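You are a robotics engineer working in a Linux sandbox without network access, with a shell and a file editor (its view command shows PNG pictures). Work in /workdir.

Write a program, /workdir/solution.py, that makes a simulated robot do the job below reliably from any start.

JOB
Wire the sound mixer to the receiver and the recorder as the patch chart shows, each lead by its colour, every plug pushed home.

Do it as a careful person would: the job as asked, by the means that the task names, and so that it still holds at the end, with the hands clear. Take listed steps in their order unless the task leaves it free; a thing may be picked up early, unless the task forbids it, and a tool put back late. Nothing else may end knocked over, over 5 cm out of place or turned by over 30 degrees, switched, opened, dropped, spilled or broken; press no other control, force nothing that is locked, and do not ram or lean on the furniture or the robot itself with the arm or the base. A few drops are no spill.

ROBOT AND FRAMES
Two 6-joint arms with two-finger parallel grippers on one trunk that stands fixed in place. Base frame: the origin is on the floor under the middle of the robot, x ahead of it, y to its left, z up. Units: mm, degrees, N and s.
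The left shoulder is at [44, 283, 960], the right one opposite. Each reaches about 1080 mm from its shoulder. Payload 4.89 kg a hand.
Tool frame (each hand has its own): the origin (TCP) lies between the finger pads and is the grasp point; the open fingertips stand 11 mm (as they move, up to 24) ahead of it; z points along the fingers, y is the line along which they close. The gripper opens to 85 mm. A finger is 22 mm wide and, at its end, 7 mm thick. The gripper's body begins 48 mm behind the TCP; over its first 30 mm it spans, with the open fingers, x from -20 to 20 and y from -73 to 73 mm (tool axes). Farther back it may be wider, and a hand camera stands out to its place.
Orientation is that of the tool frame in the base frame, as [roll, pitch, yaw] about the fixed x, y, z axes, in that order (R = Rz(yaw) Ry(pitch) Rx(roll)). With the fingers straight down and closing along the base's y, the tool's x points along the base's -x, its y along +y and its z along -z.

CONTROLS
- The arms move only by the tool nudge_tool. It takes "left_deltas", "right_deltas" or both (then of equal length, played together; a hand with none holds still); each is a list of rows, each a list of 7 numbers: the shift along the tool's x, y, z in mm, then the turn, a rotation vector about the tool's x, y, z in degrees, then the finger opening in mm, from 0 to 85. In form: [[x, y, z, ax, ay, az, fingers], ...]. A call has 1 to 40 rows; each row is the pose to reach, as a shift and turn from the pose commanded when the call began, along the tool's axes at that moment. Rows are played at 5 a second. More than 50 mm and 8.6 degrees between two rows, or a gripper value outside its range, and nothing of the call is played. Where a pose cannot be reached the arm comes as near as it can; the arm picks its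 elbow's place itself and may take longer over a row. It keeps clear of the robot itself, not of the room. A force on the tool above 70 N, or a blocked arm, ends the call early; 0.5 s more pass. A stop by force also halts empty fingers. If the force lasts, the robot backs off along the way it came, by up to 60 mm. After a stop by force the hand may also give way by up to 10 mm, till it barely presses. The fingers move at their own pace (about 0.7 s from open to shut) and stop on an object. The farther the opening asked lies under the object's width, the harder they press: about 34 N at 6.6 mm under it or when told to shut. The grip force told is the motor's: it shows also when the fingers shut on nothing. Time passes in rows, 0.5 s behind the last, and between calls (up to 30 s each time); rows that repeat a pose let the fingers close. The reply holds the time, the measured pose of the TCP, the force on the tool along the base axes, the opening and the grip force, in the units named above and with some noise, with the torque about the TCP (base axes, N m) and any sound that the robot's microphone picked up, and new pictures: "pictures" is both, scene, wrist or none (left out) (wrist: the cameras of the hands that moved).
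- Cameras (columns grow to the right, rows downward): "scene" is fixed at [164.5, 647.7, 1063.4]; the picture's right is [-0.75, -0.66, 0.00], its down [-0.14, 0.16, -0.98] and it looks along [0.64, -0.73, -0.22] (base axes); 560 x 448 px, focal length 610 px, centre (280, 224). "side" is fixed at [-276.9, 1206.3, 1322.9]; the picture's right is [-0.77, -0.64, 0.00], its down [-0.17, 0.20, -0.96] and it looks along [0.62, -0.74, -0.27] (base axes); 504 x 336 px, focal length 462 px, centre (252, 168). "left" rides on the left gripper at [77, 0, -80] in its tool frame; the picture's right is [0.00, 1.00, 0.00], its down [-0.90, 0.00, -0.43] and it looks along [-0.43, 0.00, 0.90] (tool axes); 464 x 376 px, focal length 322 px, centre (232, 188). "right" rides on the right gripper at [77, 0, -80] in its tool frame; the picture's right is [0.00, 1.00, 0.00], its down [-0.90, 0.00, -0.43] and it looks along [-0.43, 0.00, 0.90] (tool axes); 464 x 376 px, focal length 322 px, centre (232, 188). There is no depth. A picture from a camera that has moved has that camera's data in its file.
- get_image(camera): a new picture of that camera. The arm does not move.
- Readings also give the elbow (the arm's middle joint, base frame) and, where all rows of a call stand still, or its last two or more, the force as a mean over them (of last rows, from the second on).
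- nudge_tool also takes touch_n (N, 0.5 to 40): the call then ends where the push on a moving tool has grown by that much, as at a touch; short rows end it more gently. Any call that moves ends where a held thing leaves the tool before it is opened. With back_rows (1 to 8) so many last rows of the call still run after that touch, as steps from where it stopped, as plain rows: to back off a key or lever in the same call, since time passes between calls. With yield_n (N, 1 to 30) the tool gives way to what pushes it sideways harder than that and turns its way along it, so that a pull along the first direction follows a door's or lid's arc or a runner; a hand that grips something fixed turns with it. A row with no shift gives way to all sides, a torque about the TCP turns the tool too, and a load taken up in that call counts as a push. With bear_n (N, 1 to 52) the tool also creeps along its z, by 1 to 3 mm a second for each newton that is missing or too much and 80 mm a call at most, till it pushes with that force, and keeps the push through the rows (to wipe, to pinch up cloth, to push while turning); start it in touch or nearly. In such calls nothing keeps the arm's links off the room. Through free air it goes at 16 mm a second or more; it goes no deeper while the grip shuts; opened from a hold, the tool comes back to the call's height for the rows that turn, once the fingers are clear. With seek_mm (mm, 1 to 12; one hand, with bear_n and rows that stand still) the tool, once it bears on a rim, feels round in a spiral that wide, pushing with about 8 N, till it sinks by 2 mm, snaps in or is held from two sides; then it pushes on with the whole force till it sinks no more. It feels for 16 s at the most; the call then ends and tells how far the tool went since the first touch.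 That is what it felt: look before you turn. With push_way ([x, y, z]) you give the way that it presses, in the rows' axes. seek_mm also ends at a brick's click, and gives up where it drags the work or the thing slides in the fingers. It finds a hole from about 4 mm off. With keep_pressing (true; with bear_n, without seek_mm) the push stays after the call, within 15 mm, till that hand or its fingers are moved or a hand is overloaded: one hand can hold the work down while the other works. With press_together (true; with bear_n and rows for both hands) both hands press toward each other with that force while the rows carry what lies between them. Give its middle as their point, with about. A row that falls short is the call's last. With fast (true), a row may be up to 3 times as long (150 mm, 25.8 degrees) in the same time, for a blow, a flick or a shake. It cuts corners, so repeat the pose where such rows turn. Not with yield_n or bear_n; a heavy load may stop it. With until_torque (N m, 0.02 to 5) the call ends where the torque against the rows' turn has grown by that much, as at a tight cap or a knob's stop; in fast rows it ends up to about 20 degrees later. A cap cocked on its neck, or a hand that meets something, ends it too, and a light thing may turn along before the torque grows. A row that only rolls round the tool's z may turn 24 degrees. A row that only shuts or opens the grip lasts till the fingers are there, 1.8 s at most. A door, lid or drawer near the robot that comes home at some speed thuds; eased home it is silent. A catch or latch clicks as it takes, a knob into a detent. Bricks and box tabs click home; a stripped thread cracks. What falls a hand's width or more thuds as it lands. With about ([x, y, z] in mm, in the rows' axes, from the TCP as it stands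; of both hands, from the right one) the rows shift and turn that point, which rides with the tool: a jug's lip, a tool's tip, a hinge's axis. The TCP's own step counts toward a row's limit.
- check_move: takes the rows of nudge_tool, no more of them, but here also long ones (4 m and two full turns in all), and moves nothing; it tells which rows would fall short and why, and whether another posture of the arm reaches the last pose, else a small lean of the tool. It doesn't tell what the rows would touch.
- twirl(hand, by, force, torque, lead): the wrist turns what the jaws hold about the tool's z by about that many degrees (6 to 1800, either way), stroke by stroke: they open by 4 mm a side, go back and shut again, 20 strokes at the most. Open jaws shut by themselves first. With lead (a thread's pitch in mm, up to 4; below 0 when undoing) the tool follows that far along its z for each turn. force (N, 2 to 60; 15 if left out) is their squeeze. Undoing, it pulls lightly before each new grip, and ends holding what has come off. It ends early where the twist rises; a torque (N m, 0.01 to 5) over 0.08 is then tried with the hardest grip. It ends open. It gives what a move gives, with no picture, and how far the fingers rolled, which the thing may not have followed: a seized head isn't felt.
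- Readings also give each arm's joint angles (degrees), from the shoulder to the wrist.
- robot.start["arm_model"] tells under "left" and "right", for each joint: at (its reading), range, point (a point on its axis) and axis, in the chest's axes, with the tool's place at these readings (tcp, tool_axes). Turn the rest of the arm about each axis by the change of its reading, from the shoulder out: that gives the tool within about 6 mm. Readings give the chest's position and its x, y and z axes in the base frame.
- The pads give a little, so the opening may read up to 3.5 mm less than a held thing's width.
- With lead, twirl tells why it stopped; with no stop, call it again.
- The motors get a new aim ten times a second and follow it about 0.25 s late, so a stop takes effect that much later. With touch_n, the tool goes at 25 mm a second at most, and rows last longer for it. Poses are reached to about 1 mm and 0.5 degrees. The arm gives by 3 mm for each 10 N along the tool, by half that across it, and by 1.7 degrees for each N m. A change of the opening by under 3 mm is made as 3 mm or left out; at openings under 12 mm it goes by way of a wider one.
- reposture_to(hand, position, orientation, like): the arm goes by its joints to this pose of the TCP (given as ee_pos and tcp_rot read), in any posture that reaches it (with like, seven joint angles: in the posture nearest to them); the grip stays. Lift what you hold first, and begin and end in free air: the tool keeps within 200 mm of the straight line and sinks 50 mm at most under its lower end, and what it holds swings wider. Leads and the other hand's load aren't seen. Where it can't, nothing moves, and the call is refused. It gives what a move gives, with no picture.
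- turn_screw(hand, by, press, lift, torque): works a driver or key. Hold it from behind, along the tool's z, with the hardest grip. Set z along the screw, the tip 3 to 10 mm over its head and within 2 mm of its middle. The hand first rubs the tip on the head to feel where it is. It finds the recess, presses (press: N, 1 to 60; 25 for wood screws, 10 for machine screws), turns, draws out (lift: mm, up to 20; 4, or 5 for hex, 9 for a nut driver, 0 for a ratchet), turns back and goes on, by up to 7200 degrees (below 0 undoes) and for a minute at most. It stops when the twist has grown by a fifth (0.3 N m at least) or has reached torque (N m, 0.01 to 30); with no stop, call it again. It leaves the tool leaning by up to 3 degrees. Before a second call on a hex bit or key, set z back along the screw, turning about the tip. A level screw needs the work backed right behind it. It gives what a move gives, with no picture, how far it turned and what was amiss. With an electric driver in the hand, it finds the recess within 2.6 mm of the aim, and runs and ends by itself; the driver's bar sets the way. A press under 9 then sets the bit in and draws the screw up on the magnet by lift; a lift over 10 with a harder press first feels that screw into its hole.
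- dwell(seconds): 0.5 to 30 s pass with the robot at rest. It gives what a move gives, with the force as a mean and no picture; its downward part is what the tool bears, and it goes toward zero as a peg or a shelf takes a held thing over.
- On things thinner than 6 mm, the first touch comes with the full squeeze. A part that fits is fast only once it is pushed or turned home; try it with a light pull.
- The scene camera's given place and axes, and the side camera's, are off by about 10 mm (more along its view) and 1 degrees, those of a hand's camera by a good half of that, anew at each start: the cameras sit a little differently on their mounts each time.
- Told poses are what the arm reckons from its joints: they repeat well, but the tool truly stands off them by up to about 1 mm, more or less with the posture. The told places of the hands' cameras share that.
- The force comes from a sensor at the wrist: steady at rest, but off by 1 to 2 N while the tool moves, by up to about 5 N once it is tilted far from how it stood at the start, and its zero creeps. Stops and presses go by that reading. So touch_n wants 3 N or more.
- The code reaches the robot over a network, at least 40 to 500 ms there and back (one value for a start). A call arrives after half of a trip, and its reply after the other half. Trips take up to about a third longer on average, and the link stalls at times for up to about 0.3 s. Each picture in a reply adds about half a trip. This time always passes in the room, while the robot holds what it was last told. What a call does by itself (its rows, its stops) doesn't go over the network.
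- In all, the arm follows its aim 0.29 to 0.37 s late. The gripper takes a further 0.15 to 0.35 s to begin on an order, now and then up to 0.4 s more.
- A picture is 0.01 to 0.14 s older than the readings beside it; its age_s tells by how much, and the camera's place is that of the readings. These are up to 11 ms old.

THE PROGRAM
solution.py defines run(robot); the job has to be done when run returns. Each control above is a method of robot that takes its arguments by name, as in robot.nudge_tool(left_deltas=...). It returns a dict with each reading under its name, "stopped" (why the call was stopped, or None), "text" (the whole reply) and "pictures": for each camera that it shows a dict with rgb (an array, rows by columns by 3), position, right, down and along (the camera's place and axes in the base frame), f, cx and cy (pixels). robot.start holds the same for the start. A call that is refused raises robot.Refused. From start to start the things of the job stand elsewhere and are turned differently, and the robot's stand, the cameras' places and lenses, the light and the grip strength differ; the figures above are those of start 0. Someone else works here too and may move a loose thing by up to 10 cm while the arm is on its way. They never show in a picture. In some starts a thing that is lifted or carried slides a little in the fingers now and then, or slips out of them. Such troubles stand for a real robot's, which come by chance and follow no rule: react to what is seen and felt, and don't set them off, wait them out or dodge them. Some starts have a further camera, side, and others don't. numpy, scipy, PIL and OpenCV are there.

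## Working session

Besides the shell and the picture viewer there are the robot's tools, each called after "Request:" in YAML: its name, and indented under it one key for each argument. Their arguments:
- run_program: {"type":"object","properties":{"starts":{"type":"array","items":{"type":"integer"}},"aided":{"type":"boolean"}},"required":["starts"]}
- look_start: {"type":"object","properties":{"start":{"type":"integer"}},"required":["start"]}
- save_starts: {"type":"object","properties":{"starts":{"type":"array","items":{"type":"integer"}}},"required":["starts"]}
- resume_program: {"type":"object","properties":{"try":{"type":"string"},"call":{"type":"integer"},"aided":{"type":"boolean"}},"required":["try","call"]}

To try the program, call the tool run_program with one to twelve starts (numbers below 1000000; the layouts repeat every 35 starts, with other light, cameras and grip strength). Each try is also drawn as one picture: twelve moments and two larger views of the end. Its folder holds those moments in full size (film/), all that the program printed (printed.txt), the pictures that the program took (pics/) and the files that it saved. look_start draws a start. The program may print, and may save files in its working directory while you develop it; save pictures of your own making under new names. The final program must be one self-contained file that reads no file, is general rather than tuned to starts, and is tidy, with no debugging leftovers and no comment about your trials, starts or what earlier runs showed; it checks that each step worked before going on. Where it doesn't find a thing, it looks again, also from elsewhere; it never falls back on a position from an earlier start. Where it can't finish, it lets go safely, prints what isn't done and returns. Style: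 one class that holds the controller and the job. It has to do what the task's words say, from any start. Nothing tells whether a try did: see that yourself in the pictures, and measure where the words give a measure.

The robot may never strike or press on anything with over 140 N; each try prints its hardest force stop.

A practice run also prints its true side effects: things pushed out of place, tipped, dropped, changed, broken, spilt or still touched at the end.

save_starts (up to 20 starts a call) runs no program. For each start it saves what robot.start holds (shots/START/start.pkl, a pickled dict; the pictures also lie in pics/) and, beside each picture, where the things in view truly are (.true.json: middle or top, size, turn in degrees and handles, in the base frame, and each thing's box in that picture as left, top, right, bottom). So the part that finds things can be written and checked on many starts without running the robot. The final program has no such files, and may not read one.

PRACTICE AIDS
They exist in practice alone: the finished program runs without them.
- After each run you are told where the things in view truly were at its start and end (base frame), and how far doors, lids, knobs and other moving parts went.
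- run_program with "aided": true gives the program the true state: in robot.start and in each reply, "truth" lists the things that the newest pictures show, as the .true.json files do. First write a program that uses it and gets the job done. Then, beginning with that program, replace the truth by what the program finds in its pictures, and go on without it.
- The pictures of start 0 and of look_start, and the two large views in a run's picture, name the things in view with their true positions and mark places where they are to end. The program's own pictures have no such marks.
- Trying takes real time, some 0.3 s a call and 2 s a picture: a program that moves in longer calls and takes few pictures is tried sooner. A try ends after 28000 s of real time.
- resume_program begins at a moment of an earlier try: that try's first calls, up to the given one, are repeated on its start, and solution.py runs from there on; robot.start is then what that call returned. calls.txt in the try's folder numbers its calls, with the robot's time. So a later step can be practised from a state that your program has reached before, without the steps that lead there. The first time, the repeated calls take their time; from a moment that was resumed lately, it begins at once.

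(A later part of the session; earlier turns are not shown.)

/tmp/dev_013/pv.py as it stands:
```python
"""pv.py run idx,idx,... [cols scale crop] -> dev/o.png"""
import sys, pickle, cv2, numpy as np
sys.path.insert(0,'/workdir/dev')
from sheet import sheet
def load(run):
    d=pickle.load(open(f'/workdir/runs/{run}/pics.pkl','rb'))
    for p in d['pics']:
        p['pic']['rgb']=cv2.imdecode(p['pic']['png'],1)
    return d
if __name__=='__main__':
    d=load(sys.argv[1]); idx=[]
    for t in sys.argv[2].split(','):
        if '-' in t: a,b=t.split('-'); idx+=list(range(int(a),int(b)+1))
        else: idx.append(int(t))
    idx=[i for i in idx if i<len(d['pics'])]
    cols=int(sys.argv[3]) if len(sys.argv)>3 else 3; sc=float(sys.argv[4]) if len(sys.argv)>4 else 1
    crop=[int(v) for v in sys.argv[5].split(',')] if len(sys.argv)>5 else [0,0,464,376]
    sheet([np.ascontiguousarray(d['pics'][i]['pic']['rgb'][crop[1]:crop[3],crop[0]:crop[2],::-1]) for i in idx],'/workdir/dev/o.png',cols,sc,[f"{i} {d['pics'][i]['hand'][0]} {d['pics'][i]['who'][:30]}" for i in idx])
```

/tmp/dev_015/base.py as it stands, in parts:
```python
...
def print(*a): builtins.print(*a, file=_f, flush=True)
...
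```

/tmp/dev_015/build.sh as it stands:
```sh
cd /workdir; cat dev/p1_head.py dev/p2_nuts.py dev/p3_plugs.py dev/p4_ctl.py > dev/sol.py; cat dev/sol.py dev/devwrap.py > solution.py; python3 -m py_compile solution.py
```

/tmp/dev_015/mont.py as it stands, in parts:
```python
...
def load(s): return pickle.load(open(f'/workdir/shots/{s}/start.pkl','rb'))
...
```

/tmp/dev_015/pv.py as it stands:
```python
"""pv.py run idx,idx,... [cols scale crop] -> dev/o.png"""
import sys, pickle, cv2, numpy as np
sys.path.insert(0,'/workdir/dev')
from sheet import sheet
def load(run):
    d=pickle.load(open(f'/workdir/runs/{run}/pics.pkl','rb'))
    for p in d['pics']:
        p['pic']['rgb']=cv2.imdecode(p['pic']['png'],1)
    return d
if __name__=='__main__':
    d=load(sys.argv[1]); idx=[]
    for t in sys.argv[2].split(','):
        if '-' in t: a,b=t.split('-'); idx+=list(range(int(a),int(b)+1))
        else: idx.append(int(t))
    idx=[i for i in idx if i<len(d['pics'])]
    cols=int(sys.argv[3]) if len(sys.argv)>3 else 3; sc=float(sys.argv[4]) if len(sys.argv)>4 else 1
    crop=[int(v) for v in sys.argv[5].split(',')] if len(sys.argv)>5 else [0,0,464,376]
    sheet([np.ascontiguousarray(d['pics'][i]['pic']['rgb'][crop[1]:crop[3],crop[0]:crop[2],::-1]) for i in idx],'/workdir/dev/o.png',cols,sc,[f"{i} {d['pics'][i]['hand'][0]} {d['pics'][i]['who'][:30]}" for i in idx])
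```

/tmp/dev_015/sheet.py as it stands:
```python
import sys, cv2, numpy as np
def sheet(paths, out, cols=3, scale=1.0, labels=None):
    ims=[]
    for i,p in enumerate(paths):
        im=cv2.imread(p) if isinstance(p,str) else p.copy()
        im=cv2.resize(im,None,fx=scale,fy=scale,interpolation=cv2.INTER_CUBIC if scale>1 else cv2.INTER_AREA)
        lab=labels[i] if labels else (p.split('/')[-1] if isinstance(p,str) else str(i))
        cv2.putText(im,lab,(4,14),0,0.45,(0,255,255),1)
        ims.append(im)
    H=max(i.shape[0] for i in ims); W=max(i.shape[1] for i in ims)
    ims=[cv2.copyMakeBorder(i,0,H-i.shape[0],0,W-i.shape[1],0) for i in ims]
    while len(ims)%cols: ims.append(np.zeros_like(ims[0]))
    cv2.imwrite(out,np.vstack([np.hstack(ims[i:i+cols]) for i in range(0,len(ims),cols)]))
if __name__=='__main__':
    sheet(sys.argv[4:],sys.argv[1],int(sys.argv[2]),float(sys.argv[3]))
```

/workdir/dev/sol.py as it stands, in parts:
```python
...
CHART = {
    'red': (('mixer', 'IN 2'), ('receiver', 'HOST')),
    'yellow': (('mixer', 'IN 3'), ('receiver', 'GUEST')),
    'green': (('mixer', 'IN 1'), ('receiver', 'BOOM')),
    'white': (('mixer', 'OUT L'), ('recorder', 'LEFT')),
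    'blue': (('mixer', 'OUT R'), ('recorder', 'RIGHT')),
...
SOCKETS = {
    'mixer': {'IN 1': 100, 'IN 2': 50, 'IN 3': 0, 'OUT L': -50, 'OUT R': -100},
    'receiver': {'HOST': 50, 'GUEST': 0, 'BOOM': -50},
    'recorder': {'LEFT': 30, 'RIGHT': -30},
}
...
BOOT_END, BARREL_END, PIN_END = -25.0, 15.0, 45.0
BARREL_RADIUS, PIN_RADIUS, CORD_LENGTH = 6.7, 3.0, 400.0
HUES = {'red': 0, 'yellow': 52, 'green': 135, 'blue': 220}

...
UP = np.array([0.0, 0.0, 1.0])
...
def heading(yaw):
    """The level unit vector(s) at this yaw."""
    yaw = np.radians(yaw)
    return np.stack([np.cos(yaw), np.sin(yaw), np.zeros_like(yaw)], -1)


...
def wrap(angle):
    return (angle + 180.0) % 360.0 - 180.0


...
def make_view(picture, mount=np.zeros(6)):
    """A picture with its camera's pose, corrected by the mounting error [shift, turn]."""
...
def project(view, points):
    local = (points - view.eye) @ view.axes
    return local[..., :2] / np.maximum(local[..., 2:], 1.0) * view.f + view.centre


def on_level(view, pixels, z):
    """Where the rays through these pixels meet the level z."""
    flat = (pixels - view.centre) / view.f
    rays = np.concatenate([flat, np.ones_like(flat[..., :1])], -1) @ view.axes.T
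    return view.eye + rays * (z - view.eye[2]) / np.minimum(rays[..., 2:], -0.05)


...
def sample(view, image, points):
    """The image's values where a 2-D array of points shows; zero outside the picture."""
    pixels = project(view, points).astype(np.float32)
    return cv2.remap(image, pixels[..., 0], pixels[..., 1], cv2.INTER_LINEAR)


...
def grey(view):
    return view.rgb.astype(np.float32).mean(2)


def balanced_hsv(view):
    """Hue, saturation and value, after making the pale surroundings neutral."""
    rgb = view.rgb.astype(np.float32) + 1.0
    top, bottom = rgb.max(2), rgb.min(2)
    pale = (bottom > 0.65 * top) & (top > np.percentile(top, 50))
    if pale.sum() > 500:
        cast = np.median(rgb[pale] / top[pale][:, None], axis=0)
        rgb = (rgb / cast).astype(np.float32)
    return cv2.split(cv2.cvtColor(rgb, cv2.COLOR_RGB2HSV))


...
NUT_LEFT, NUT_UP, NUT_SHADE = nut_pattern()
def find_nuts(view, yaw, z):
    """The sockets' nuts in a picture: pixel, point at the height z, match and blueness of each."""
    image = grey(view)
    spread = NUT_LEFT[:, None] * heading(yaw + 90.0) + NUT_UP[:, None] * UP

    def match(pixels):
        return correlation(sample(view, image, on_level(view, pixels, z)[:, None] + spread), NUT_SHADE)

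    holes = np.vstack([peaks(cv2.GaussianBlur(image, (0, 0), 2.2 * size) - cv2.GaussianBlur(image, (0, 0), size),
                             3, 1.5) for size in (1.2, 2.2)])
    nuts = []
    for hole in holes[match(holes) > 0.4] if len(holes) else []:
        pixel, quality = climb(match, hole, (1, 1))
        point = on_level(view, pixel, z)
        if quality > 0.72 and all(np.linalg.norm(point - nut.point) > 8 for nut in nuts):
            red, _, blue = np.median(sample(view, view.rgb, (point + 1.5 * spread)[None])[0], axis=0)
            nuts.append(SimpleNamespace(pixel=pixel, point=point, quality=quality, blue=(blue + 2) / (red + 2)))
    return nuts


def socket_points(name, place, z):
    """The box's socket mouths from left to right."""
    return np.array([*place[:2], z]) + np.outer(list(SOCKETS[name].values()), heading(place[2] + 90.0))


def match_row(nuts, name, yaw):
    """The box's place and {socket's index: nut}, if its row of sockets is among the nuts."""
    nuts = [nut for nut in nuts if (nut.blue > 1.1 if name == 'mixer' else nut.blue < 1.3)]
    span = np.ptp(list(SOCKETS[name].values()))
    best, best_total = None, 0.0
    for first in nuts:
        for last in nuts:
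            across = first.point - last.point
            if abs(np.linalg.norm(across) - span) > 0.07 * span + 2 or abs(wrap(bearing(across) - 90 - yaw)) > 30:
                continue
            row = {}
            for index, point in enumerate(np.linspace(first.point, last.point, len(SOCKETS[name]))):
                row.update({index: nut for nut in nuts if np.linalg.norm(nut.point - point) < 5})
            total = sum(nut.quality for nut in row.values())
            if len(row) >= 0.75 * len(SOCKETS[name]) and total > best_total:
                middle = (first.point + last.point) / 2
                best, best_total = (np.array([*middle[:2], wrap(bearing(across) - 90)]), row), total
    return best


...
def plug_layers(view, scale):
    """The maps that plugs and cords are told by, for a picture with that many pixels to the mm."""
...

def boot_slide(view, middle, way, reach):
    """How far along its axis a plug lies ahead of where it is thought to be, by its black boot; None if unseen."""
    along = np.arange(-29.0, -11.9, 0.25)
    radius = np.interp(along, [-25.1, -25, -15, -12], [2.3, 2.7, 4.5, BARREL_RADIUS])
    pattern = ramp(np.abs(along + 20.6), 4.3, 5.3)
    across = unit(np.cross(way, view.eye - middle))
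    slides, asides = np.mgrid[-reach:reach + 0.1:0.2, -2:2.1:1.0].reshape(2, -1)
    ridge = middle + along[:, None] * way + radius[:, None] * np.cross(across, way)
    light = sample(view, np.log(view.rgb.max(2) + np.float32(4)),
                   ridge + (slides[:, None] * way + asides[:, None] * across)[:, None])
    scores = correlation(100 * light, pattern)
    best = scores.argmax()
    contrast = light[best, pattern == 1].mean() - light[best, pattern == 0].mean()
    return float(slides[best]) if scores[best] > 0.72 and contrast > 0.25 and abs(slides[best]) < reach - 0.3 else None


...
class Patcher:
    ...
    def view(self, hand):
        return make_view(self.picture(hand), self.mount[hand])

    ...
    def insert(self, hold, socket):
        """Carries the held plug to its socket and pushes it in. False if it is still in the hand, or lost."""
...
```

View /workdir/dev/o.png

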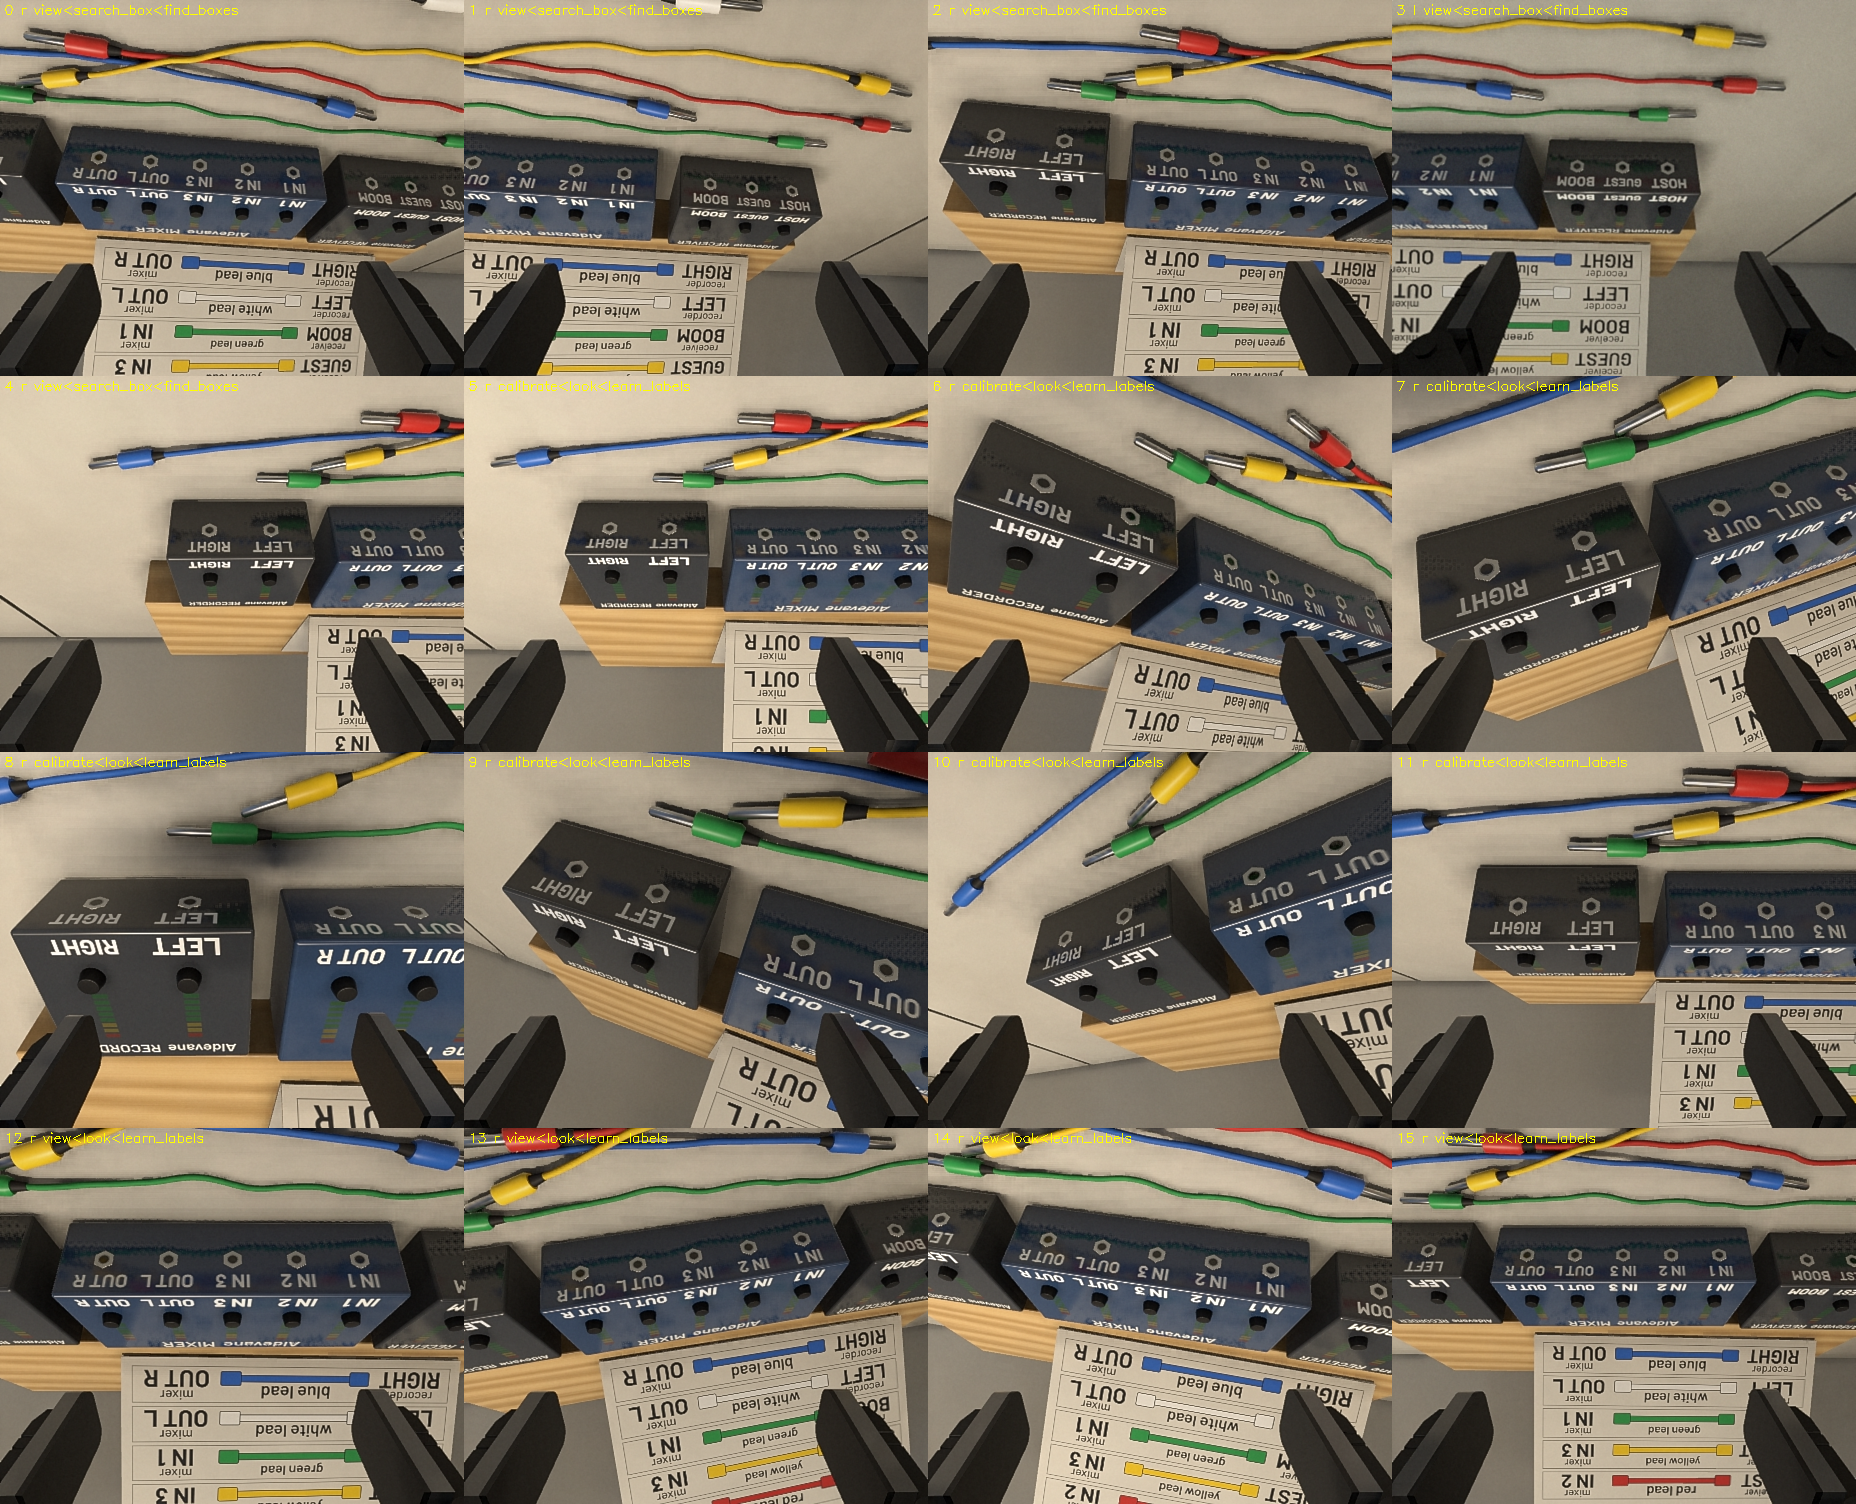

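```bash
cd /workdir && cat > dev/blue.py <<'E'
import sys,glob,pickle,cv2,numpy as np
sys.path.insert(0,'/workdir/dev')
from sol import *
from multiprocessing import Pool
def cast(view):
    rgb = view.rgb.astype(np.float32) + 1.0
    top, bottom = rgb.max(2), rgb.min(2)
    pale = (bottom > 0.65 * top) & (top > np.percentile(top, 50))
    return np.median(rgb[pale] / top[pale][:, None], axis=0), pale.mean()
def one(r):
    try: d=pickle.load(open(r+'/pics.pkl','rb'))
    except Exception: return None
    out={'mixer':[], 'other':[]}; casts=[]
    pics=[p for p in d['pics'] if 'learn_labels' in p['who'] or 'search_box' in p['who']]
    boxes=pics[-1]['boxes']
    if len(boxes)<3: return None
    for p in pics:
        if 'calibrate' in p['who']: continue
        p['pic']['rgb']=cv2.imdecode(p['pic']['png'],1)
        v=make_view(p['pic'],d['mount'][p['hand']]); c,share=cast(v); casts.append(c[2]/c[0])
        for n in find_nuts(v,boxes['mixer'][2],780):
            for name,pl in boxes.items():
                if np.linalg.norm(socket_points(name,pl,780)-n.point,axis=1).min()<12:
                    col=np.median(sample(v, v.rgb, (n.point + 1.5 * (NUT_LEFT[:, None] * heading(pl[2] + 90.0) + NUT_UP[:, None] * UP))[None])[0], axis=0)
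                    out['mixer' if name=='mixer' else 'other'].append(((col[2]+2)/(col[0]+2),(col[2]+2)/(col[0]+2)/(c[2]/c[0])))
    m,o=np.array(out['mixer']),np.array(out['other'])
    return r.split('/')[-1],min(casts),max(casts),m.min(0),np.median(m,0),np.median(o,0),o.max(0)
if __name__=='__main__':
    np.set_printoptions(precision=2,suppress=True)
    with Pool(6) as P:
        R=[x for x in P.map(one,sorted(glob.glob('/workdir/runs/01[2-9]*'))) if x]
    for x in sorted(R,key=lambda x:x[1]): print(x[0],'cast %.2f %.2f'%x[1:3],'mixer min',x[3],'med',x[4],'other med',x[5],'max',x[6])
E
nproc; python dev/blue.py
```

```text
2
015_start121 cast 0.77 0.84 mixer min [1.13 1.46] med [1.22 1.54] other med [0.84 1.07] max [0.92 1.1 ]
016_start101 cast 0.80 0.85 mixer min [1.02 1.26] med [1.13 1.4 ] other med [0.83 1.03] max [0.92 1.14]
014_start61 cast 0.81 0.89 mixer min [1.1  1.35] med [1.22 1.42] other med [0.92 1.05] max [1.   1.14]
013_start53 cast 0.82 0.96 mixer min [1.2  1.47] med [1.26 1.52] other med [0.87 1.06] max [1.06 1.1 ]
012_start6 cast 0.82 0.92 mixer min [1.11 1.35] med [1.29 1.41] other med [0.96 1.06] max [1.05 1.14]
012_start10 cast 0.83 0.92 mixer min [1.17 1.4 ] med [1.2  1.44] other med [0.89 1.05] max [0.98 1.08]
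014_start60 cast 0.84 0.86 mixer min [1.23 1.47] med [1.28 1.52] other med [0.91 1.07] max [0.94 1.11]
012_start32 cast 0.84 0.94 mixer min [1.2  1.36] med [1.36 1.45] other med [0.91 1.08] max [1.07 1.14]
016_start137 cast 0.85 0.91 mixer min [1.23 1.45] med [1.28 1.49] other med [0.92 1.08] max [1.03 1.13]
012_start13 cast 0.85 0.89 mixer min [1.14 1.29] med [1.2  1.39] other med [0.93 1.07] max [1.   1.18]
013_start54 cast 0.86 0.99 mixer min [1.22 1.39] med [1.36 1.5 ] other med [1.03 1.09] max [1.08 1.2 ]
013_start40 cast 0.86 0.92 mixer min [1.28 1.47] med [1.34 1.52] other med [0.96 1.08] max [1.  1.1]
016_start87 cast 0.86 0.87 mixer min [1.2  1.39] med [1.23 1.43] other med [0.93 1.08] max [0.95 1.09]
016_start100 cast 0.86 0.89 mixer min [1.29 1.49] med [1.33 1.54] other med [0.95 1.08] max [1.   1.12]
013_start46 cast 0.86 0.89 mixer min [1.16 1.34] med [1.24 1.41] other med [0.92 1.05] max [0.94 1.07]
015_start133 cast 0.87 0.91 mixer min [1.24 1.43] med [1.31 1.47] other med [0.98 1.08] max [1.06 1.18]
013_start47 cast 0.87 0.94 mixer min [1.11 1.23] med [1.19 1.28] other med [0.91 1.03] max [0.95 1.06]
014_start49 cast 0.87 0.97 mixer min [1.23 1.4 ] med [1.26 1.43] other med [0.93 1.07] max [1.07 1.1 ]
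016_start72 cast 0.87 0.89 mixer min [1.22 1.4 ] med [1.28 1.44] other med [0.94 1.07] max [1.   1.13]
014_start66 cast 0.87 0.96 mixer min [1.25 1.39] med [1.38 1.48] other med [1.02 1.08] max [1.14 1.19]
015_start98 cast 0.88 0.92 mixer min [1.19 1.33] med [1.3  1.43] other med [0.98 1.08] max [1.18 1.32]
016_start148 cast 0.89 0.92 mixer min [1.25 1.4 ] med [1.26 1.41] other med [0.96 1.07] max [1.  1.1]
014_start64 cast 0.89 0.90 mixer min [1.27 1.41] med [1.31 1.46] other med [0.98 1.08] max [1.   1.11]
012_start2 cast 0.90 0.91 mixer min [1.26 1.38] med [1.32 1.46] other med [0.96 1.07] max [1.   1.12]
012_start31 cast 0.90 0.95 mixer min [1.25 1.34] med [1.35 1.45] other med [1.   1.07] max [1.14 1.2 ]
012_start9 cast 0.90 1.00 mixer min [1.26 1.4 ] med [1.34 1.46] other med [1.   1.09] max [1.15 1.15]
016_start104 cast 0.90 0.94 mixer min [1.23 1.36] med [1.3  1.41] other med [0.97 1.06] max [1.   1.08]
013_start58 cast 0.90 0.92 mixer min [1.2  1.33] med [1.24 1.37] other med [0.98 1.06] max [1.08 1.19]
013_start55 cast 0.90 0.95 mixer min [1.29 1.39] med [1.33 1.46] other med [1.02 1.09] max [1.04 1.15]
015_start76 cast 0.90 0.93 mixer min [1.32 1.46] med [1.37 1.5 ] other med [1.  1.1] max [1.03 1.12]
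013_start50 cast 0.91 0.91 mixer min [1.29 1.41] med [1.34 1.48] other med [0.94 1.04] max [1.03 1.13]
012_start4 cast 0.91 0.98 mixer min [1.26 1.4 ] med [1.4  1.46] other med [1.04 1.08] max [1.1  1.13]
013_start56 cast 0.91 0.93 mixer min [1.19 1.31] med [1.28 1.38] other med [0.98 1.07] max [1.05 1.14]
012_start30 cast 0.91 0.94 mixer min [1.24 1.37] med [1.33 1.44] other med [0.98 1.08] max [1.02 1.09]
013_start38 cast 0.91 0.91 mixer min [1.23 1.35] med [1.26 1.38] other med [0.97 1.06] max [1.  1.1]
015_start156 cast 0.91 0.92 mixer min [1.21 1.32] med [1.28 1.39] other med [0.96 1.05] max [0.98 1.07]
015_start92 cast 0.92 0.98 mixer min [1.33 1.43] med [1.39 1.49] other med [1.03 1.1 ] max [1.23 1.25]
014_start68 cast 0.92 0.96 mixer min [1.25 1.36] med [1.33 1.4 ] other med [1.02 1.07] max [1.05 1.15]
014_start43 cast 0.92 0.95 mixer min [1.3  1.39] med [1.34 1.45] other med [1.   1.08] max [1.02 1.1 ]
014_start51 cast 0.92 0.94 mixer min [1.4 1.5] med [1.46 1.57] other med [1.02 1.09] max [1.02 1.11]
015_start102 cast 0.93 0.93 mixer min [1.31 1.41] med [1.35 1.45] other med [1.01 1.08] max [1.07 1.14]
014_start36 cast 0.93 0.94 mixer min [1.28 1.38] med [1.34 1.43] other med [0.98 1.05] max [1.06 1.13]
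015_start78 cast 0.93 0.94 mixer min [1.2  1.28] med [1.24 1.33] other med [0.98 1.05] max [1.   1.07]
014_start62 cast 0.93 0.96 mixer min [1.29 1.39] med [1.37 1.43] other med [1.04 1.09] max [1.07 1.12]
016_start96 cast 0.93 0.95 mixer min [1.21 1.29] med [1.27 1.35] other med [1.   1.06] max [1.05 1.13]
016_start113 cast 0.94 0.95 mixer min [1.28 1.35] med [1.31 1.39] other med [1.   1.06] max [1.07 1.13]
014_start63 cast 0.94 0.98 mixer min [1.33 1.42] med [1.39 1.45] other med [1.03 1.09] max [1.1  1.12]
013_start35 cast 0.94 0.99 mixer min [1.25 1.33] med [1.31 1.39] other med [1.02 1.07] max [1.06 1.11]
016_start191 cast 0.94 0.97 mixer min [1.41 1.49] med [1.51 1.58] other med [1.05 1.09] max [1.07 1.11]
013_start42 cast 0.94 1.04 mixer min [1.5  1.59] med [1.68 1.68] other med [1.09 1.13] max [1.2  1.19]
012_start34 cast 0.95 0.98 mixer min [1.36 1.43] med [1.43 1.49] other med [1.04 1.08] max [1.09 1.11]
012_start17 cast 0.95 1.01 mixer min [1.36 1.38] med [1.43 1.44] other med [1.1 1.1] max [1.13 1.12]
015_start84 cast 0.95 1.02 mixer min [1.24 1.3 ] med [1.31 1.35] other med [1.02 1.06] max [1.08 1.07]
014_start59 cast 0.95 0.96 mixer min [1.26 1.32] med [1.32 1.38] other med [1.02 1.07] max [1.15 1.2 ]
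016_start80 cast 0.96 1.02 mixer min [1.31 1.34] med [1.37 1.41] other med [1.07 1.08] max [1.1  1.11]
015_start86 cast 0.96 0.97 mixer min [1.35 1.4 ] med [1.41 1.45] other med [1.04 1.07] max [1.06 1.1 ]
016_start111 cast 0.97 1.04 mixer min [1.38 1.42] med [1.48 1.47] other med [1.12 1.1 ] max [1.24 1.2 ]
012_start22 cast 0.98 1.01 mixer min [1.43 1.44] med [1.52 1.51] other med [1.1  1.09] max [1.21 1.23]
015_start91 cast 0.99 1.01 mixer min [1.51 1.49] med [1.54 1.54] other med [1.12 1.1 ] max [1.18 1.18]
015_start75 cast 1.02 1.08 mixer min [1.38 1.36] med [1.48 1.39] other med [1.15 1.09] max [1.18 1.1 ]
```

```bash
cd /workdir && python dev/lg.py 016_start111 | cut -c1-420; grep -n -B3 -A3 STOP runs/016_start72/log.txt | cut -c1-330
```

```text
@22 p9 calibration right 35 [2.9 2.7 -7.2 -0.3 -0.5 0.2 780.6 860 -89.9 0 850.3 -338.9 -3.3] [0.2 0.3 0.6] | see13:b684/31/122(0.85),y696/-217/-89(0.82),g728/-218/-122(0.74),w722/17/88(0.73),r760/-266/-89(0.71)
@45 p20 calibration left 42 [0.4 1.5 2.8 -0.4 -0.3 0.4 780.1 859.6 -90.6 0 852.1 166.2 3.9] [0.3 0.4 1 ] | see21:b685/28/120(0.81),y697/230/88(0.77),r760/180/90(0.76),g802/214/90(0.74),w721/14/88(0.47) | see22:r760/-264/-90(0.85),y696/-214/-90(0.83),b809/-386/-94(0.74),g729/-215/-122(0.74),w702/-429/-94(0.69) | see23:b809/-387/-93(0.86)
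@53 p23 RIGHT [809.1 -386.6 747.3 -93 ] r r14 t0 c15.7 [0, 1, 0] landed 0 22 -0.2 closed24 -0.7 | see25:w702/-429/-94(0.79)
@70 p25 LEFT [702 -428.8 747.3 -93.5] r r0 t0 c0.0 [0, 0, 11] landed 0 22 -0.8 closed26 0.6 | see27:r761/179/90(0.9),g802/215/92(0.87)
@89 p27 BOOM [802.5 215.2 746.8 91.5] l r-10 t0 c10.0 [0, 0, 0] landed 0 22 -0.2 closed28 -0.4 | see29:b807/-611/-84(0.74),w771/-590/-76(0.68) | see30:r760/180/90(0.81)
@110 p30 HOST [760.4 179.9 746.8 90.5] l r0 t0 c0.0 [0, 13, 0] landed 0 22 -0.4 closed31 -0.4 | see32:b807/-611/-84(0.74),w771/-591/-76(0.67) | see33:y698/221/88(0.83)
@131 p33 GUEST [697.6 220.6 746.8 88 ] l r0 t0 c0.0 [0, 0, 0] landed 0 22 -0.5 closed34 0.0 | see35:b783/-450/-83(0.8),w772/-590/-74(0.68) again (recorder, RIGHT) | see36:b783/-453/-84(0.84)
@148 p36 RIGHT [783.2 -453.4 747.3 -83.5] r r0 t0 c0.0 [0, 6, 0] landed 0 22 -0.6 closed37 -0.7 | see38:b722/-177/103(0.83)
@171 p38 OUT R [722.2 -177.3 747.3 103 ] r r0 t0 c0.0 [0, 4, 0] landed 0 22 12.4 landed 0 18 12.6 landed -12 18 12.6 | see39:b722/-176/104(0.79),y737/-64/-87(0.78)
@187 p39 OUT R [722 -176.2 747.3 103.5] r r0 t0 c0.0 [0, 7, 0] landed 0 22 12.5 landed 0 18 12.5 landed -12 18 12.5 | see40:b722/-176/104(0.78),y737/-63/-87(0.77)
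@203 p40 OUT R [721.8 -176.2 747.3 103.5] r r0 t0 c0.0 [0, 5, 0] | see41:b807/-613/-87(0.79),w772/-599/-70(0.76)
@208 p41 RIGHT [806.9 -612.8 747.3 -87 ] r r0 t0 c0.3 [0, 4, 0] landed 0 22 -0.7 closed42 0.0 lift (mixer, OUT R) -302.6 [-569.9] h0.2 box43[860.3 -89.9 0 ] 0.84 h-0.3 entered 11.8 pushed T 21.5 | see45:y738/-65/-90(0.76),r762/-37/-94(0.72),g753/-4/-104(0.67) | see46:y739/-68/-88(0.9),r763/-37/-93(0.84),g753/-5/-102(0.78),w747/-175/67(0.68) | see47:w746/-174/68(0.7),r762/-35/-93(0.68)
@240 p47 OUT L [746.5 -173.7 747.3 67.5] r r0 t0 c0.0 [0, 0, 0] landed 0 22 -0.8 closed48 -0.5 h0.0 box49[860.3 -90.3 0.1] 0.93 h-0.1 entered 11.8 pushed T 20.1 | see51:y738/-68/-88(0.89),r762/-39/-94(0.85),g752/-6/-103(0.81)
@264 p51 IN 1 [752.4 -6.5 746.8 -103 ] l r0 t0 c2.0 [0, 53, 12] landed -54 12 -0.2 closed52 2.8 h0.2 box53[860.4 -90.7 0.4] 0.75 h0.4 entered 12.4 pushed F 11.1 pushed F 0.1 pull 0.4 | see55:r781/-40/-42(0.92),y730/-70/-90(0.89),g747/-12/-84(0.8)
@296 p55 IN 1 [747.4 -12.2 746.8 -84 ] l r0 t0 c1.9 [0, 109, 9] landed 30 12 5.7 landed 0 18 4.0 closed56 0.4 h0.4 box57[860.6 -90.8 -0.1] 0.77 h-0.1 entered 11.9 pushed T 20.6 | see59:r780/-40/-38(0.92),y729/-69/-91(0.83) | see60:r779/-40/-39(0.82),y730/-70/-90(0.81)
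@327 p60 IN 2 [779.1 -40 746.8 -39 ] l r0 t0 c6.0 [0, 4, 4] landed 0 22 -0.5 closed61 0.4 h-0.3 box62[860.2 -90.7 0.3] 0.93 h-0.3 entered 11.9 pushed T 20.8 | see64:y730/-70/-90(0.86)
@351 p64 IN 3 [730.3 -69.7 747.3 -90.5] r r0 t0 c8.0 [0, 0, 14] landed 0 22 -0.7 closed65 -0.1 h0.2 box66[860.9 -90.1 -0 ] 0.95 h0.0 entered 11.3 pushed T 21.4 | see68: | see69:y716/266/82(0.77),r764/341/75(0.74),g791/358/64(0.72) | see70:g792/358/64(0.82)
@382 p70 BOOM [791.7 358.5 746.8 64.5] l r0 t0 c0.0 [0, 45, 0] landed 0 22 11.0 landed 0 18 8.2 landed 30 12 -0.2 closed71 0.2 h0.2 box72[852.1 166.6 3.8] 0.92 h-0.1 entered 11.9 pushed T 22.9 | see74:r740/306/60(0.88) | see75:r739/306/60(0.8),y696/246/70(0.65) | see76:r740/306/60(0.9),y697/246/68(0.78)
@421 p76 GUEST [696.9 245.5 746.8 68.5] l r0 t0 c0.0 [0, 83, 0] landed 0 22 1.8 closed77 0.4 h-0.1 box78[854.1 165.2 4.8] 0.86 h-0.1 entered 11.5 pushed T 24.2 | see80: | see81: | see82: | see83: | see84: | see85:b792/-540/-66(0.8),w746/-506/-78(0.7) | see86:b791/-540/-66(0.81),w745/-504/-78(0.73) | see87: | see88: | see89: | see90: | see91: | see92: | see93:b792/-540/-66(0.82),w746/-506/-78(0.73) | see94:r849/176/10
@493 p98 LEFT [745.6 -505.5 747.3 -78 ] r r0 t0 c0.0 [0, 2, 10] landed 0 22 -0.9 closed99 0.2 h0.2 box100[850.3 -338.7 -3.4] 0.89 h-0.1 entered 11.5 pushed T 26.6 | see102:b792/-540/-66(0.82)
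@516 p102 RIGHT [791.8 -540 747.3 -66 ] r r0 t0 c0.0 [0, 10, 0] landed 0 22 -0.8 closed103 0.0 h0.0 box104[855.3 -336.4 -5.2] 0.9 h-0.1 entered 11.4 pushed T 27.4 | see106:r847/176/106(0.49) | see107:r847/176/105(0.48) box108[860.9 -90.2 -0.1] 0.97
@548 p108 gaps {OUT L: -0.6, IN 2: -0.6, OUT R: -0.4, IN 1: -0.6, IN 3: -0.6} box109[856.7 168.3 2.9] 0.95
@551 p109 gaps {BOOM: 0.0, GUEST: -0.6} box110[859.9 -339.7 -0.9] 0.97
@554 p110 gaps {LEFT: -0.2, RIGHT: -0.4} box111[861.1 -90.2 -0.1] 0.97
@556 p111 gaps {OUT L: -0.6, IN 2: -0.8, OUT R: -0.8, IN 1: -0.8, IN 3: -0.6} box112[856.6 167.9 2.9] 0.95
@559 p112 gaps {BOOM: -0.2, GUEST: -0.6} box113[859.6 -339.7 -1 ] 0.97
@562 p113 gaps {LEFT: -0.4, RIGHT: -0.4} box114[860.9 -90.1 -0.1] 0.97
@564 p114 gaps {OUT L: -0.6, IN 2: -0.4, OUT R: -0.6, IN 1: -0.6, IN 3: -0.4} box115[856.6 168 2.9] 0.95
@567 p115 gaps {BOOM: -0.2, GUEST: -0.6} box116[860 -340.1 -1 ] 0.97
@570 p116 gaps {LEFT: 0.0, RIGHT: -0.4}
@571 p116 END filled 9 tries {HOST: 9, IN 1: 2, OUT R: 3} real 884
295-234 499.2 l set_fingers<close_on<pick<connect [ 729.   162.1  768.3 -103.6    0.2   -0.1] F [ 0.2 -0.2  0.5] w 14.0   
296-235 500.1 l view<close_on<pick [ 729.1  162.1  768.3 -103.6    0.2   -0.1] F [ 0.  -0.1  0.5] w 14.0  PIC51 
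297-# closed 0.0 namespace(hand='left', middle=array([-1.1, -0. , 20.9]), roll=np.float64(0.19999969538140877), tilt=np.float64(-0.10000060923675846), taken_at=array([ 728.7,  161.1,  747.4, -104. ]))
298:236 502.6 l carry<back_up<pick [ 731.4  171.3  814.8 -103.6    0.2   -0.1] F [-0.2 -0.4 -0.2] w 0.0 STOP stopped in row 2 (left hand): the held thing left the tool; the commanded pose is now the measured one  
299-237 507.1 l carry<insert<connect [710.8 109.3 881.1   0.4  -0.   40. ] F [1.5 1.5 0.1] w 0.0   
300-238 508.0 l view<insert<connect [710.7 109.1 881.1   0.3   0.1  40. ] F [1.2 1.2 0. ] w 0.0  PIC52 
301-# hold None
```

```bash
cd /workdir && python dev/pv.py 016_start111 38,39,46,51,55,69,70,76,78,80,94,109 4; python dev/lg.py 016_start111 171 180 | cut -c1-200; python - <<'E'
import sys; sys.path.insert(0,'/workdir/dev')
from pv import load
d=load('016_start111')
for i in (38,39,70,76,78,94):
    print(i,[(t['name'],t.get('middle')) for t in d['pics'][i]['truth'] if 'plug' in t['name']] if isinstance(d['pics'][i]['truth'],list) else d['pics'][i]['truth'])
E
```

```text
171 375.8 r view<look<close_up [695.1 -123.5 827.4 121.7 0.2 -11.9] F [-0.6 -0.1 0.1] w 85.2 PIC38 
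 spotted [(blue, [722.2, -177.3, 747.3, 103.0], 0.83)]
 pick (mixer, OUT R) [722.2 -177.3 747.3 103 ] (right, roll=0, tilt=0, cost=0.0, place=([722.2, -177.3, 747.3, 103 ]), direct=True) [0, 4, 0]
172 377.1 r travel [694.8 -123.3 864.5 121.7 0.2 -11.9] F [-0.1 1 -0.7] w 85.2 
173 378.7 r travel<land [722.1 -178.7 865.6 102.7 -0.1 0.2] F [-0.5 -0.5 0.4] w 22.0 
174 380.5 r travel<land [722.4 -178.2 840.3 103.2 0.3 -0.2] F [0 -0.6 0.8] w 22.0 
175 384.1 r land<pick<connect [723 -178 777.5 102.7 -0.1 0.1] F [-0.9 -0.3 1.2] w 22.0 TOUCH 
 landed 0 22 12.4
176 385.0 r land<pick [722.7 -177.7 802.6 102.7 -0.1 0.1] F [-0.5 -0.3 -0.9] w 22.0 
177 386.6 r land<pick<connect [722.2 -178.6 799.4 103.2 -0.1 0.2] F [0.2 0.3 -0.3] w 18.0 
178 388.6 r land<pick<connect [722.4 -178.4 777.7 102.8 0 -0.4] F [-0.5 -0.4 1.1] w 18.0 TOUCH 
 landed 0 18 12.6
179 389.6 r land<pick [722.3 -178.4 802.6 102.8 0 -0.3] F [-0.2 0.3 -0.1] w 18.0 
180 390.6 r land<pick<connect [725.7 -189.9 800.2 103.1 0 -0.3] F [-0.7 0.2 0.9] w 18.0 
38 [('red jack plug', None), ('red jack plug', None), ('yellow jack plug', None), ('yellow jack plug', None), ('green jack plug', None), ('green jack plug', None), ('white jack plug', None), ('white jack plug', None), ('blue jack plug', None), ('blue jack plug', None)]
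39 [('red jack plug', None), ('red jack plug', None), ('yellow jack plug', None), ('yellow jack plug', None), ('green jack plug', None), ('green jack plug', None), ('white jack plug', None), ('white jack plug', None), ('blue jack plug', None), ('blue jack plug', None)]
70 [('red jack plug', None), ('red jack plug', None), ('yellow jack plug', None), ('yellow jack plug', None), ('green jack plug', None), ('green jack plug', None), ('white jack plug', None), ('white jack plug', None), ('blue jack plug', None), ('blue jack plug', None)]
76 [('red jack plug', None), ('red jack plug', None), ('yellow jack plug', None), ('yellow jack plug', None), ('green jack plug', None), ('green jack plug', None), ('white jack plug', None), ('white jack plug', None), ('blue jack plug', None), ('blue jack plug', None)]
78 [('red jack plug', None), ('red jack plug', None), ('yellow jack plug', None), ('yellow jack plug', None), ('green jack plug', None), ('green jack plug', None), ('white jack plug', None), ('white jack plug', None), ('blue jack plug', None), ('blue jack plug', None)]
94 [('red jack plug', None), ('red jack plug', None), ('yellow jack plug', None), ('yellow jack plug', None), ('green jack plug', None), ('green jack plug', None), ('white jack plug', None), ('white jack plug', None), ('blue jack plug', None), ('blue jack plug', None)]
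```

View /workdir/dev/o.png

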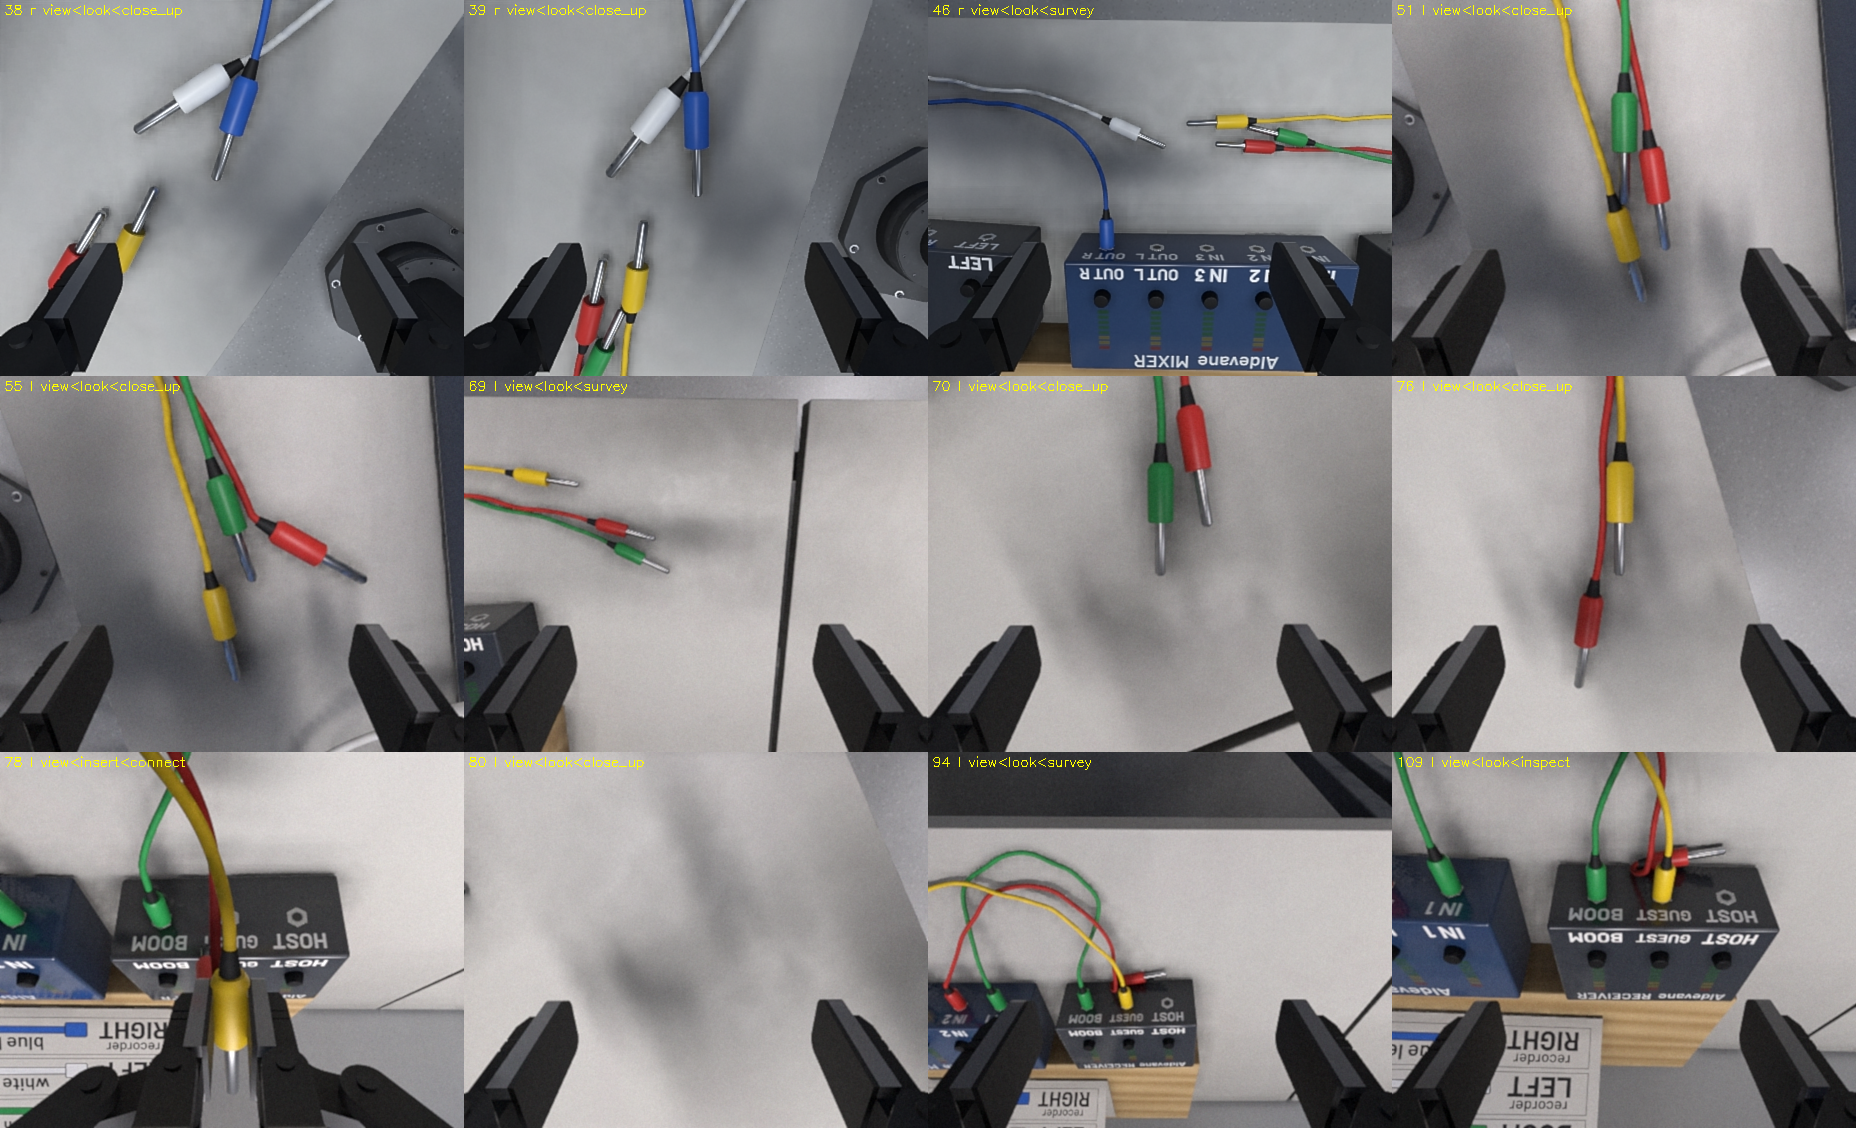

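```bash
cd /workdir && python - <<'E'
def edit(p,pairs):
    s=open(p).read()
    for a,b in pairs:
        assert s.count(a)==1,(a,s.count(a)); s=s.replace(a,b)
    open(p,'w').write(s)
edit('dev/p1_head.py',[('''def balanced_hsv(view):
    """Hue, saturation and value, after making the pale surroundings neutral."""
    rgb = view.rgb.astype(np.float32) + 1.0
    top, bottom = rgb.max(2), rgb.min(2)
    pale = (bottom > 0.65 * top) & (top > np.percentile(top, 50))
    if pale.sum() > 500:
        cast = np.median(rgb[pale] / top[pale][:, None], axis=0)
        rgb = (rgb / cast).astype(np.float32)
    return cv2.split(cv2.cvtColor(rgb, cv2.COLOR_RGB2HSV))
''','''def balanced_rgb(view):
    """The picture with its pale surroundings made neutral."""
    rgb = view.rgb.astype(np.float32) + 1.0
    top, bottom = rgb.max(2), rgb.min(2)
    pale = (bottom > 0.65 * top) & (top > np.percentile(top, 50))
    if pale.sum() > 500:
        rgb /= np.median(rgb[pale] / top[pale][:, None], axis=0)
    return rgb


def balanced_hsv(view):
    return cv2.split(cv2.cvtColor(balanced_rgb(view), cv2.COLOR_RGB2HSV))
''')])
edit('dev/p2_nuts.py',[('''    image = grey(view)
    spread =''','''    image, rgb = grey(view), balanced_rgb(view)
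    spread ='''),
('''sample(view, view.rgb, (point + 1.5 * spread)[None])''','''sample(view, rgb, (point + 1.5 * spread)[None])'''),
('''blue=(blue + 2) / (red + 2)''','''blue=(blue + 1) / (red + 1)'''),
('''(nut.blue > 1.1 if name == 'mixer' else nut.blue < 1.3)''','''(nut.blue > 1.17 if name == 'mixer' else nut.blue < 1.27)''')])
edit('dev/p3_plugs.py',[('''def boot_slide(''','''def trace_cord(view, layers, colour, start):
    """Places [x, y, z, yaw] a step apart along the cord of this colour from a place on it, as far as it shows."""
    image = cv2.GaussianBlur(layers[colour if colour in HUES else 'white_cord'], (0, 0), 1.0)
    turns, bends = np.mgrid[-42:43:6.0, -30:31:10.0].reshape(2, -1)
    reach = np.arange(2.0, 32.1, 2.0)
    arcs = np.cumsum(2.0 * heading(turns[:, None] + bends[:, None] * (reach - CORD_STEP / 2) / CORD_STEP), axis=1)
    places = [start]
    while len(places) < (CORD_LENGTH - 30) / CORD_STEP:
        points = places[-1][:3] + arcs @ Rotation.from_euler('z', places[-1][3], degrees=True).as_matrix().T
        scores = np.average(sample(view, image, points), 1, 45 - reach) - 0.001 * (np.abs(turns) + np.abs(bends))
        best = scores.argmax()
        if scores[best] < 0.15:
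            break
        places.append(np.r_[points[best, reach == CORD_STEP][0], wrap(places[-1][3] + turns[best] + bends[best] / 2)])
    return places


def boot_slide(''')])
edit('dev/p1_head.py',[('''BARREL_RADIUS, PIN_RADIUS, CORD_LENGTH = 6.7, 3.0, 400.0
''','''BARREL_RADIUS, PIN_RADIUS, CORD_LENGTH, CORD_STEP = 6.7, 3.0, 400.0, 8.0
''')])
E
bash dev/build.sh; cat > dev/tr.py <<'E'
import sys,glob,random
sys.path.insert(0,'/workdir/dev')
from sol import *
from pv import load
from sheet import sheet
ims=[];labs=[]
for a in sys.argv[1:]:
    run,idx=a.split(':'); d=load(run)
    for i in map(int,idx.split(',')):
        p=d['pics'][i]; v=make_view(p['pic'],p['mount']); z=p['table']+BARREL_RADIUS
        layers=plug_layers(v,v.f/np.linalg.norm(on_level(v,v.centre,z)-v.eye))
        im=np.ascontiguousarray(v.rgb[:,:,::-1])
        for col,ends in CHART.items():
            for name,label in ends:
                if (name,label) in p['filled'] and (name=='mixer'):
                    pl=p['boxes'][name]; m=np.array([*pl[:2],p['table']+40])+SOCKETS[name][label]*heading(pl[2]+90.)
                    root=on_level(v,project(v,m-45*heading(pl[2])),z)
                    P=trace_cord(v,layers,col,np.r_[root,pl[2]+180])
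                    for k,q in enumerate(P):
                        u=project(v,q[:3]); cv2.circle(im,(int(round(u[0])),int(round(u[1]))),1 if k<len(P)-1 else 4,(255,0,255) if col!='white' else (0,0,0),-1 if k<len(P)-1 else 1)
        ims.append(im); labs.append(f'{run} {i}')
sheet(ims,'/workdir/dev/o.png',3,1.3,labs)
E
python - <<'E'
import sys,glob,pickle
sys.path.insert(0,'/workdir/dev')
import numpy as np
for r in sorted(glob.glob('/workdir/runs/01[56]*')):
    d=pickle.load(open(r+'/pics.pkl','rb'))
    L=[(i,len(p['filled']),int(p['pose'][1])) for i,p in enumerate(d['pics']) if 'survey' in p['who'] and len(p['filled'])>=2 and abs(p['pose'][1]-p['boxes']['mixer'][1])<220]
    if L: print(r.split('/')[-1],L[:8])
E
```

```text
015_start102 [(52, 2, 140), (54, 2, -44), (56, 2, -45), (58, 2, -47)]
015_start121 [(69, 5, 14)]
015_start156 [(74, 5, 92), (75, 5, 16)]
015_start78 [(51, 2, 43), (52, 2, -39), (60, 2, -39), (76, 5, -59), (77, 5, -34), (82, 5, -33), (85, 5, -202), (86, 5, 133)]
015_start86 [(67, 5, 92), (68, 5, 16)]
016_start111 [(84, 7, -92), (88, 7, -92), (91, 7, 76), (92, 7, -259), (95, 7, -94)]
016_start72 [(47, 2, 80), (48, 2, 10)]
```

```bash
cd /workdir && python dev/tr.py 015_start102:54 015_start121:69 015_start78:76,85,86 015_start86:68 016_start111:84,91,92
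```

```text
(no output)
```

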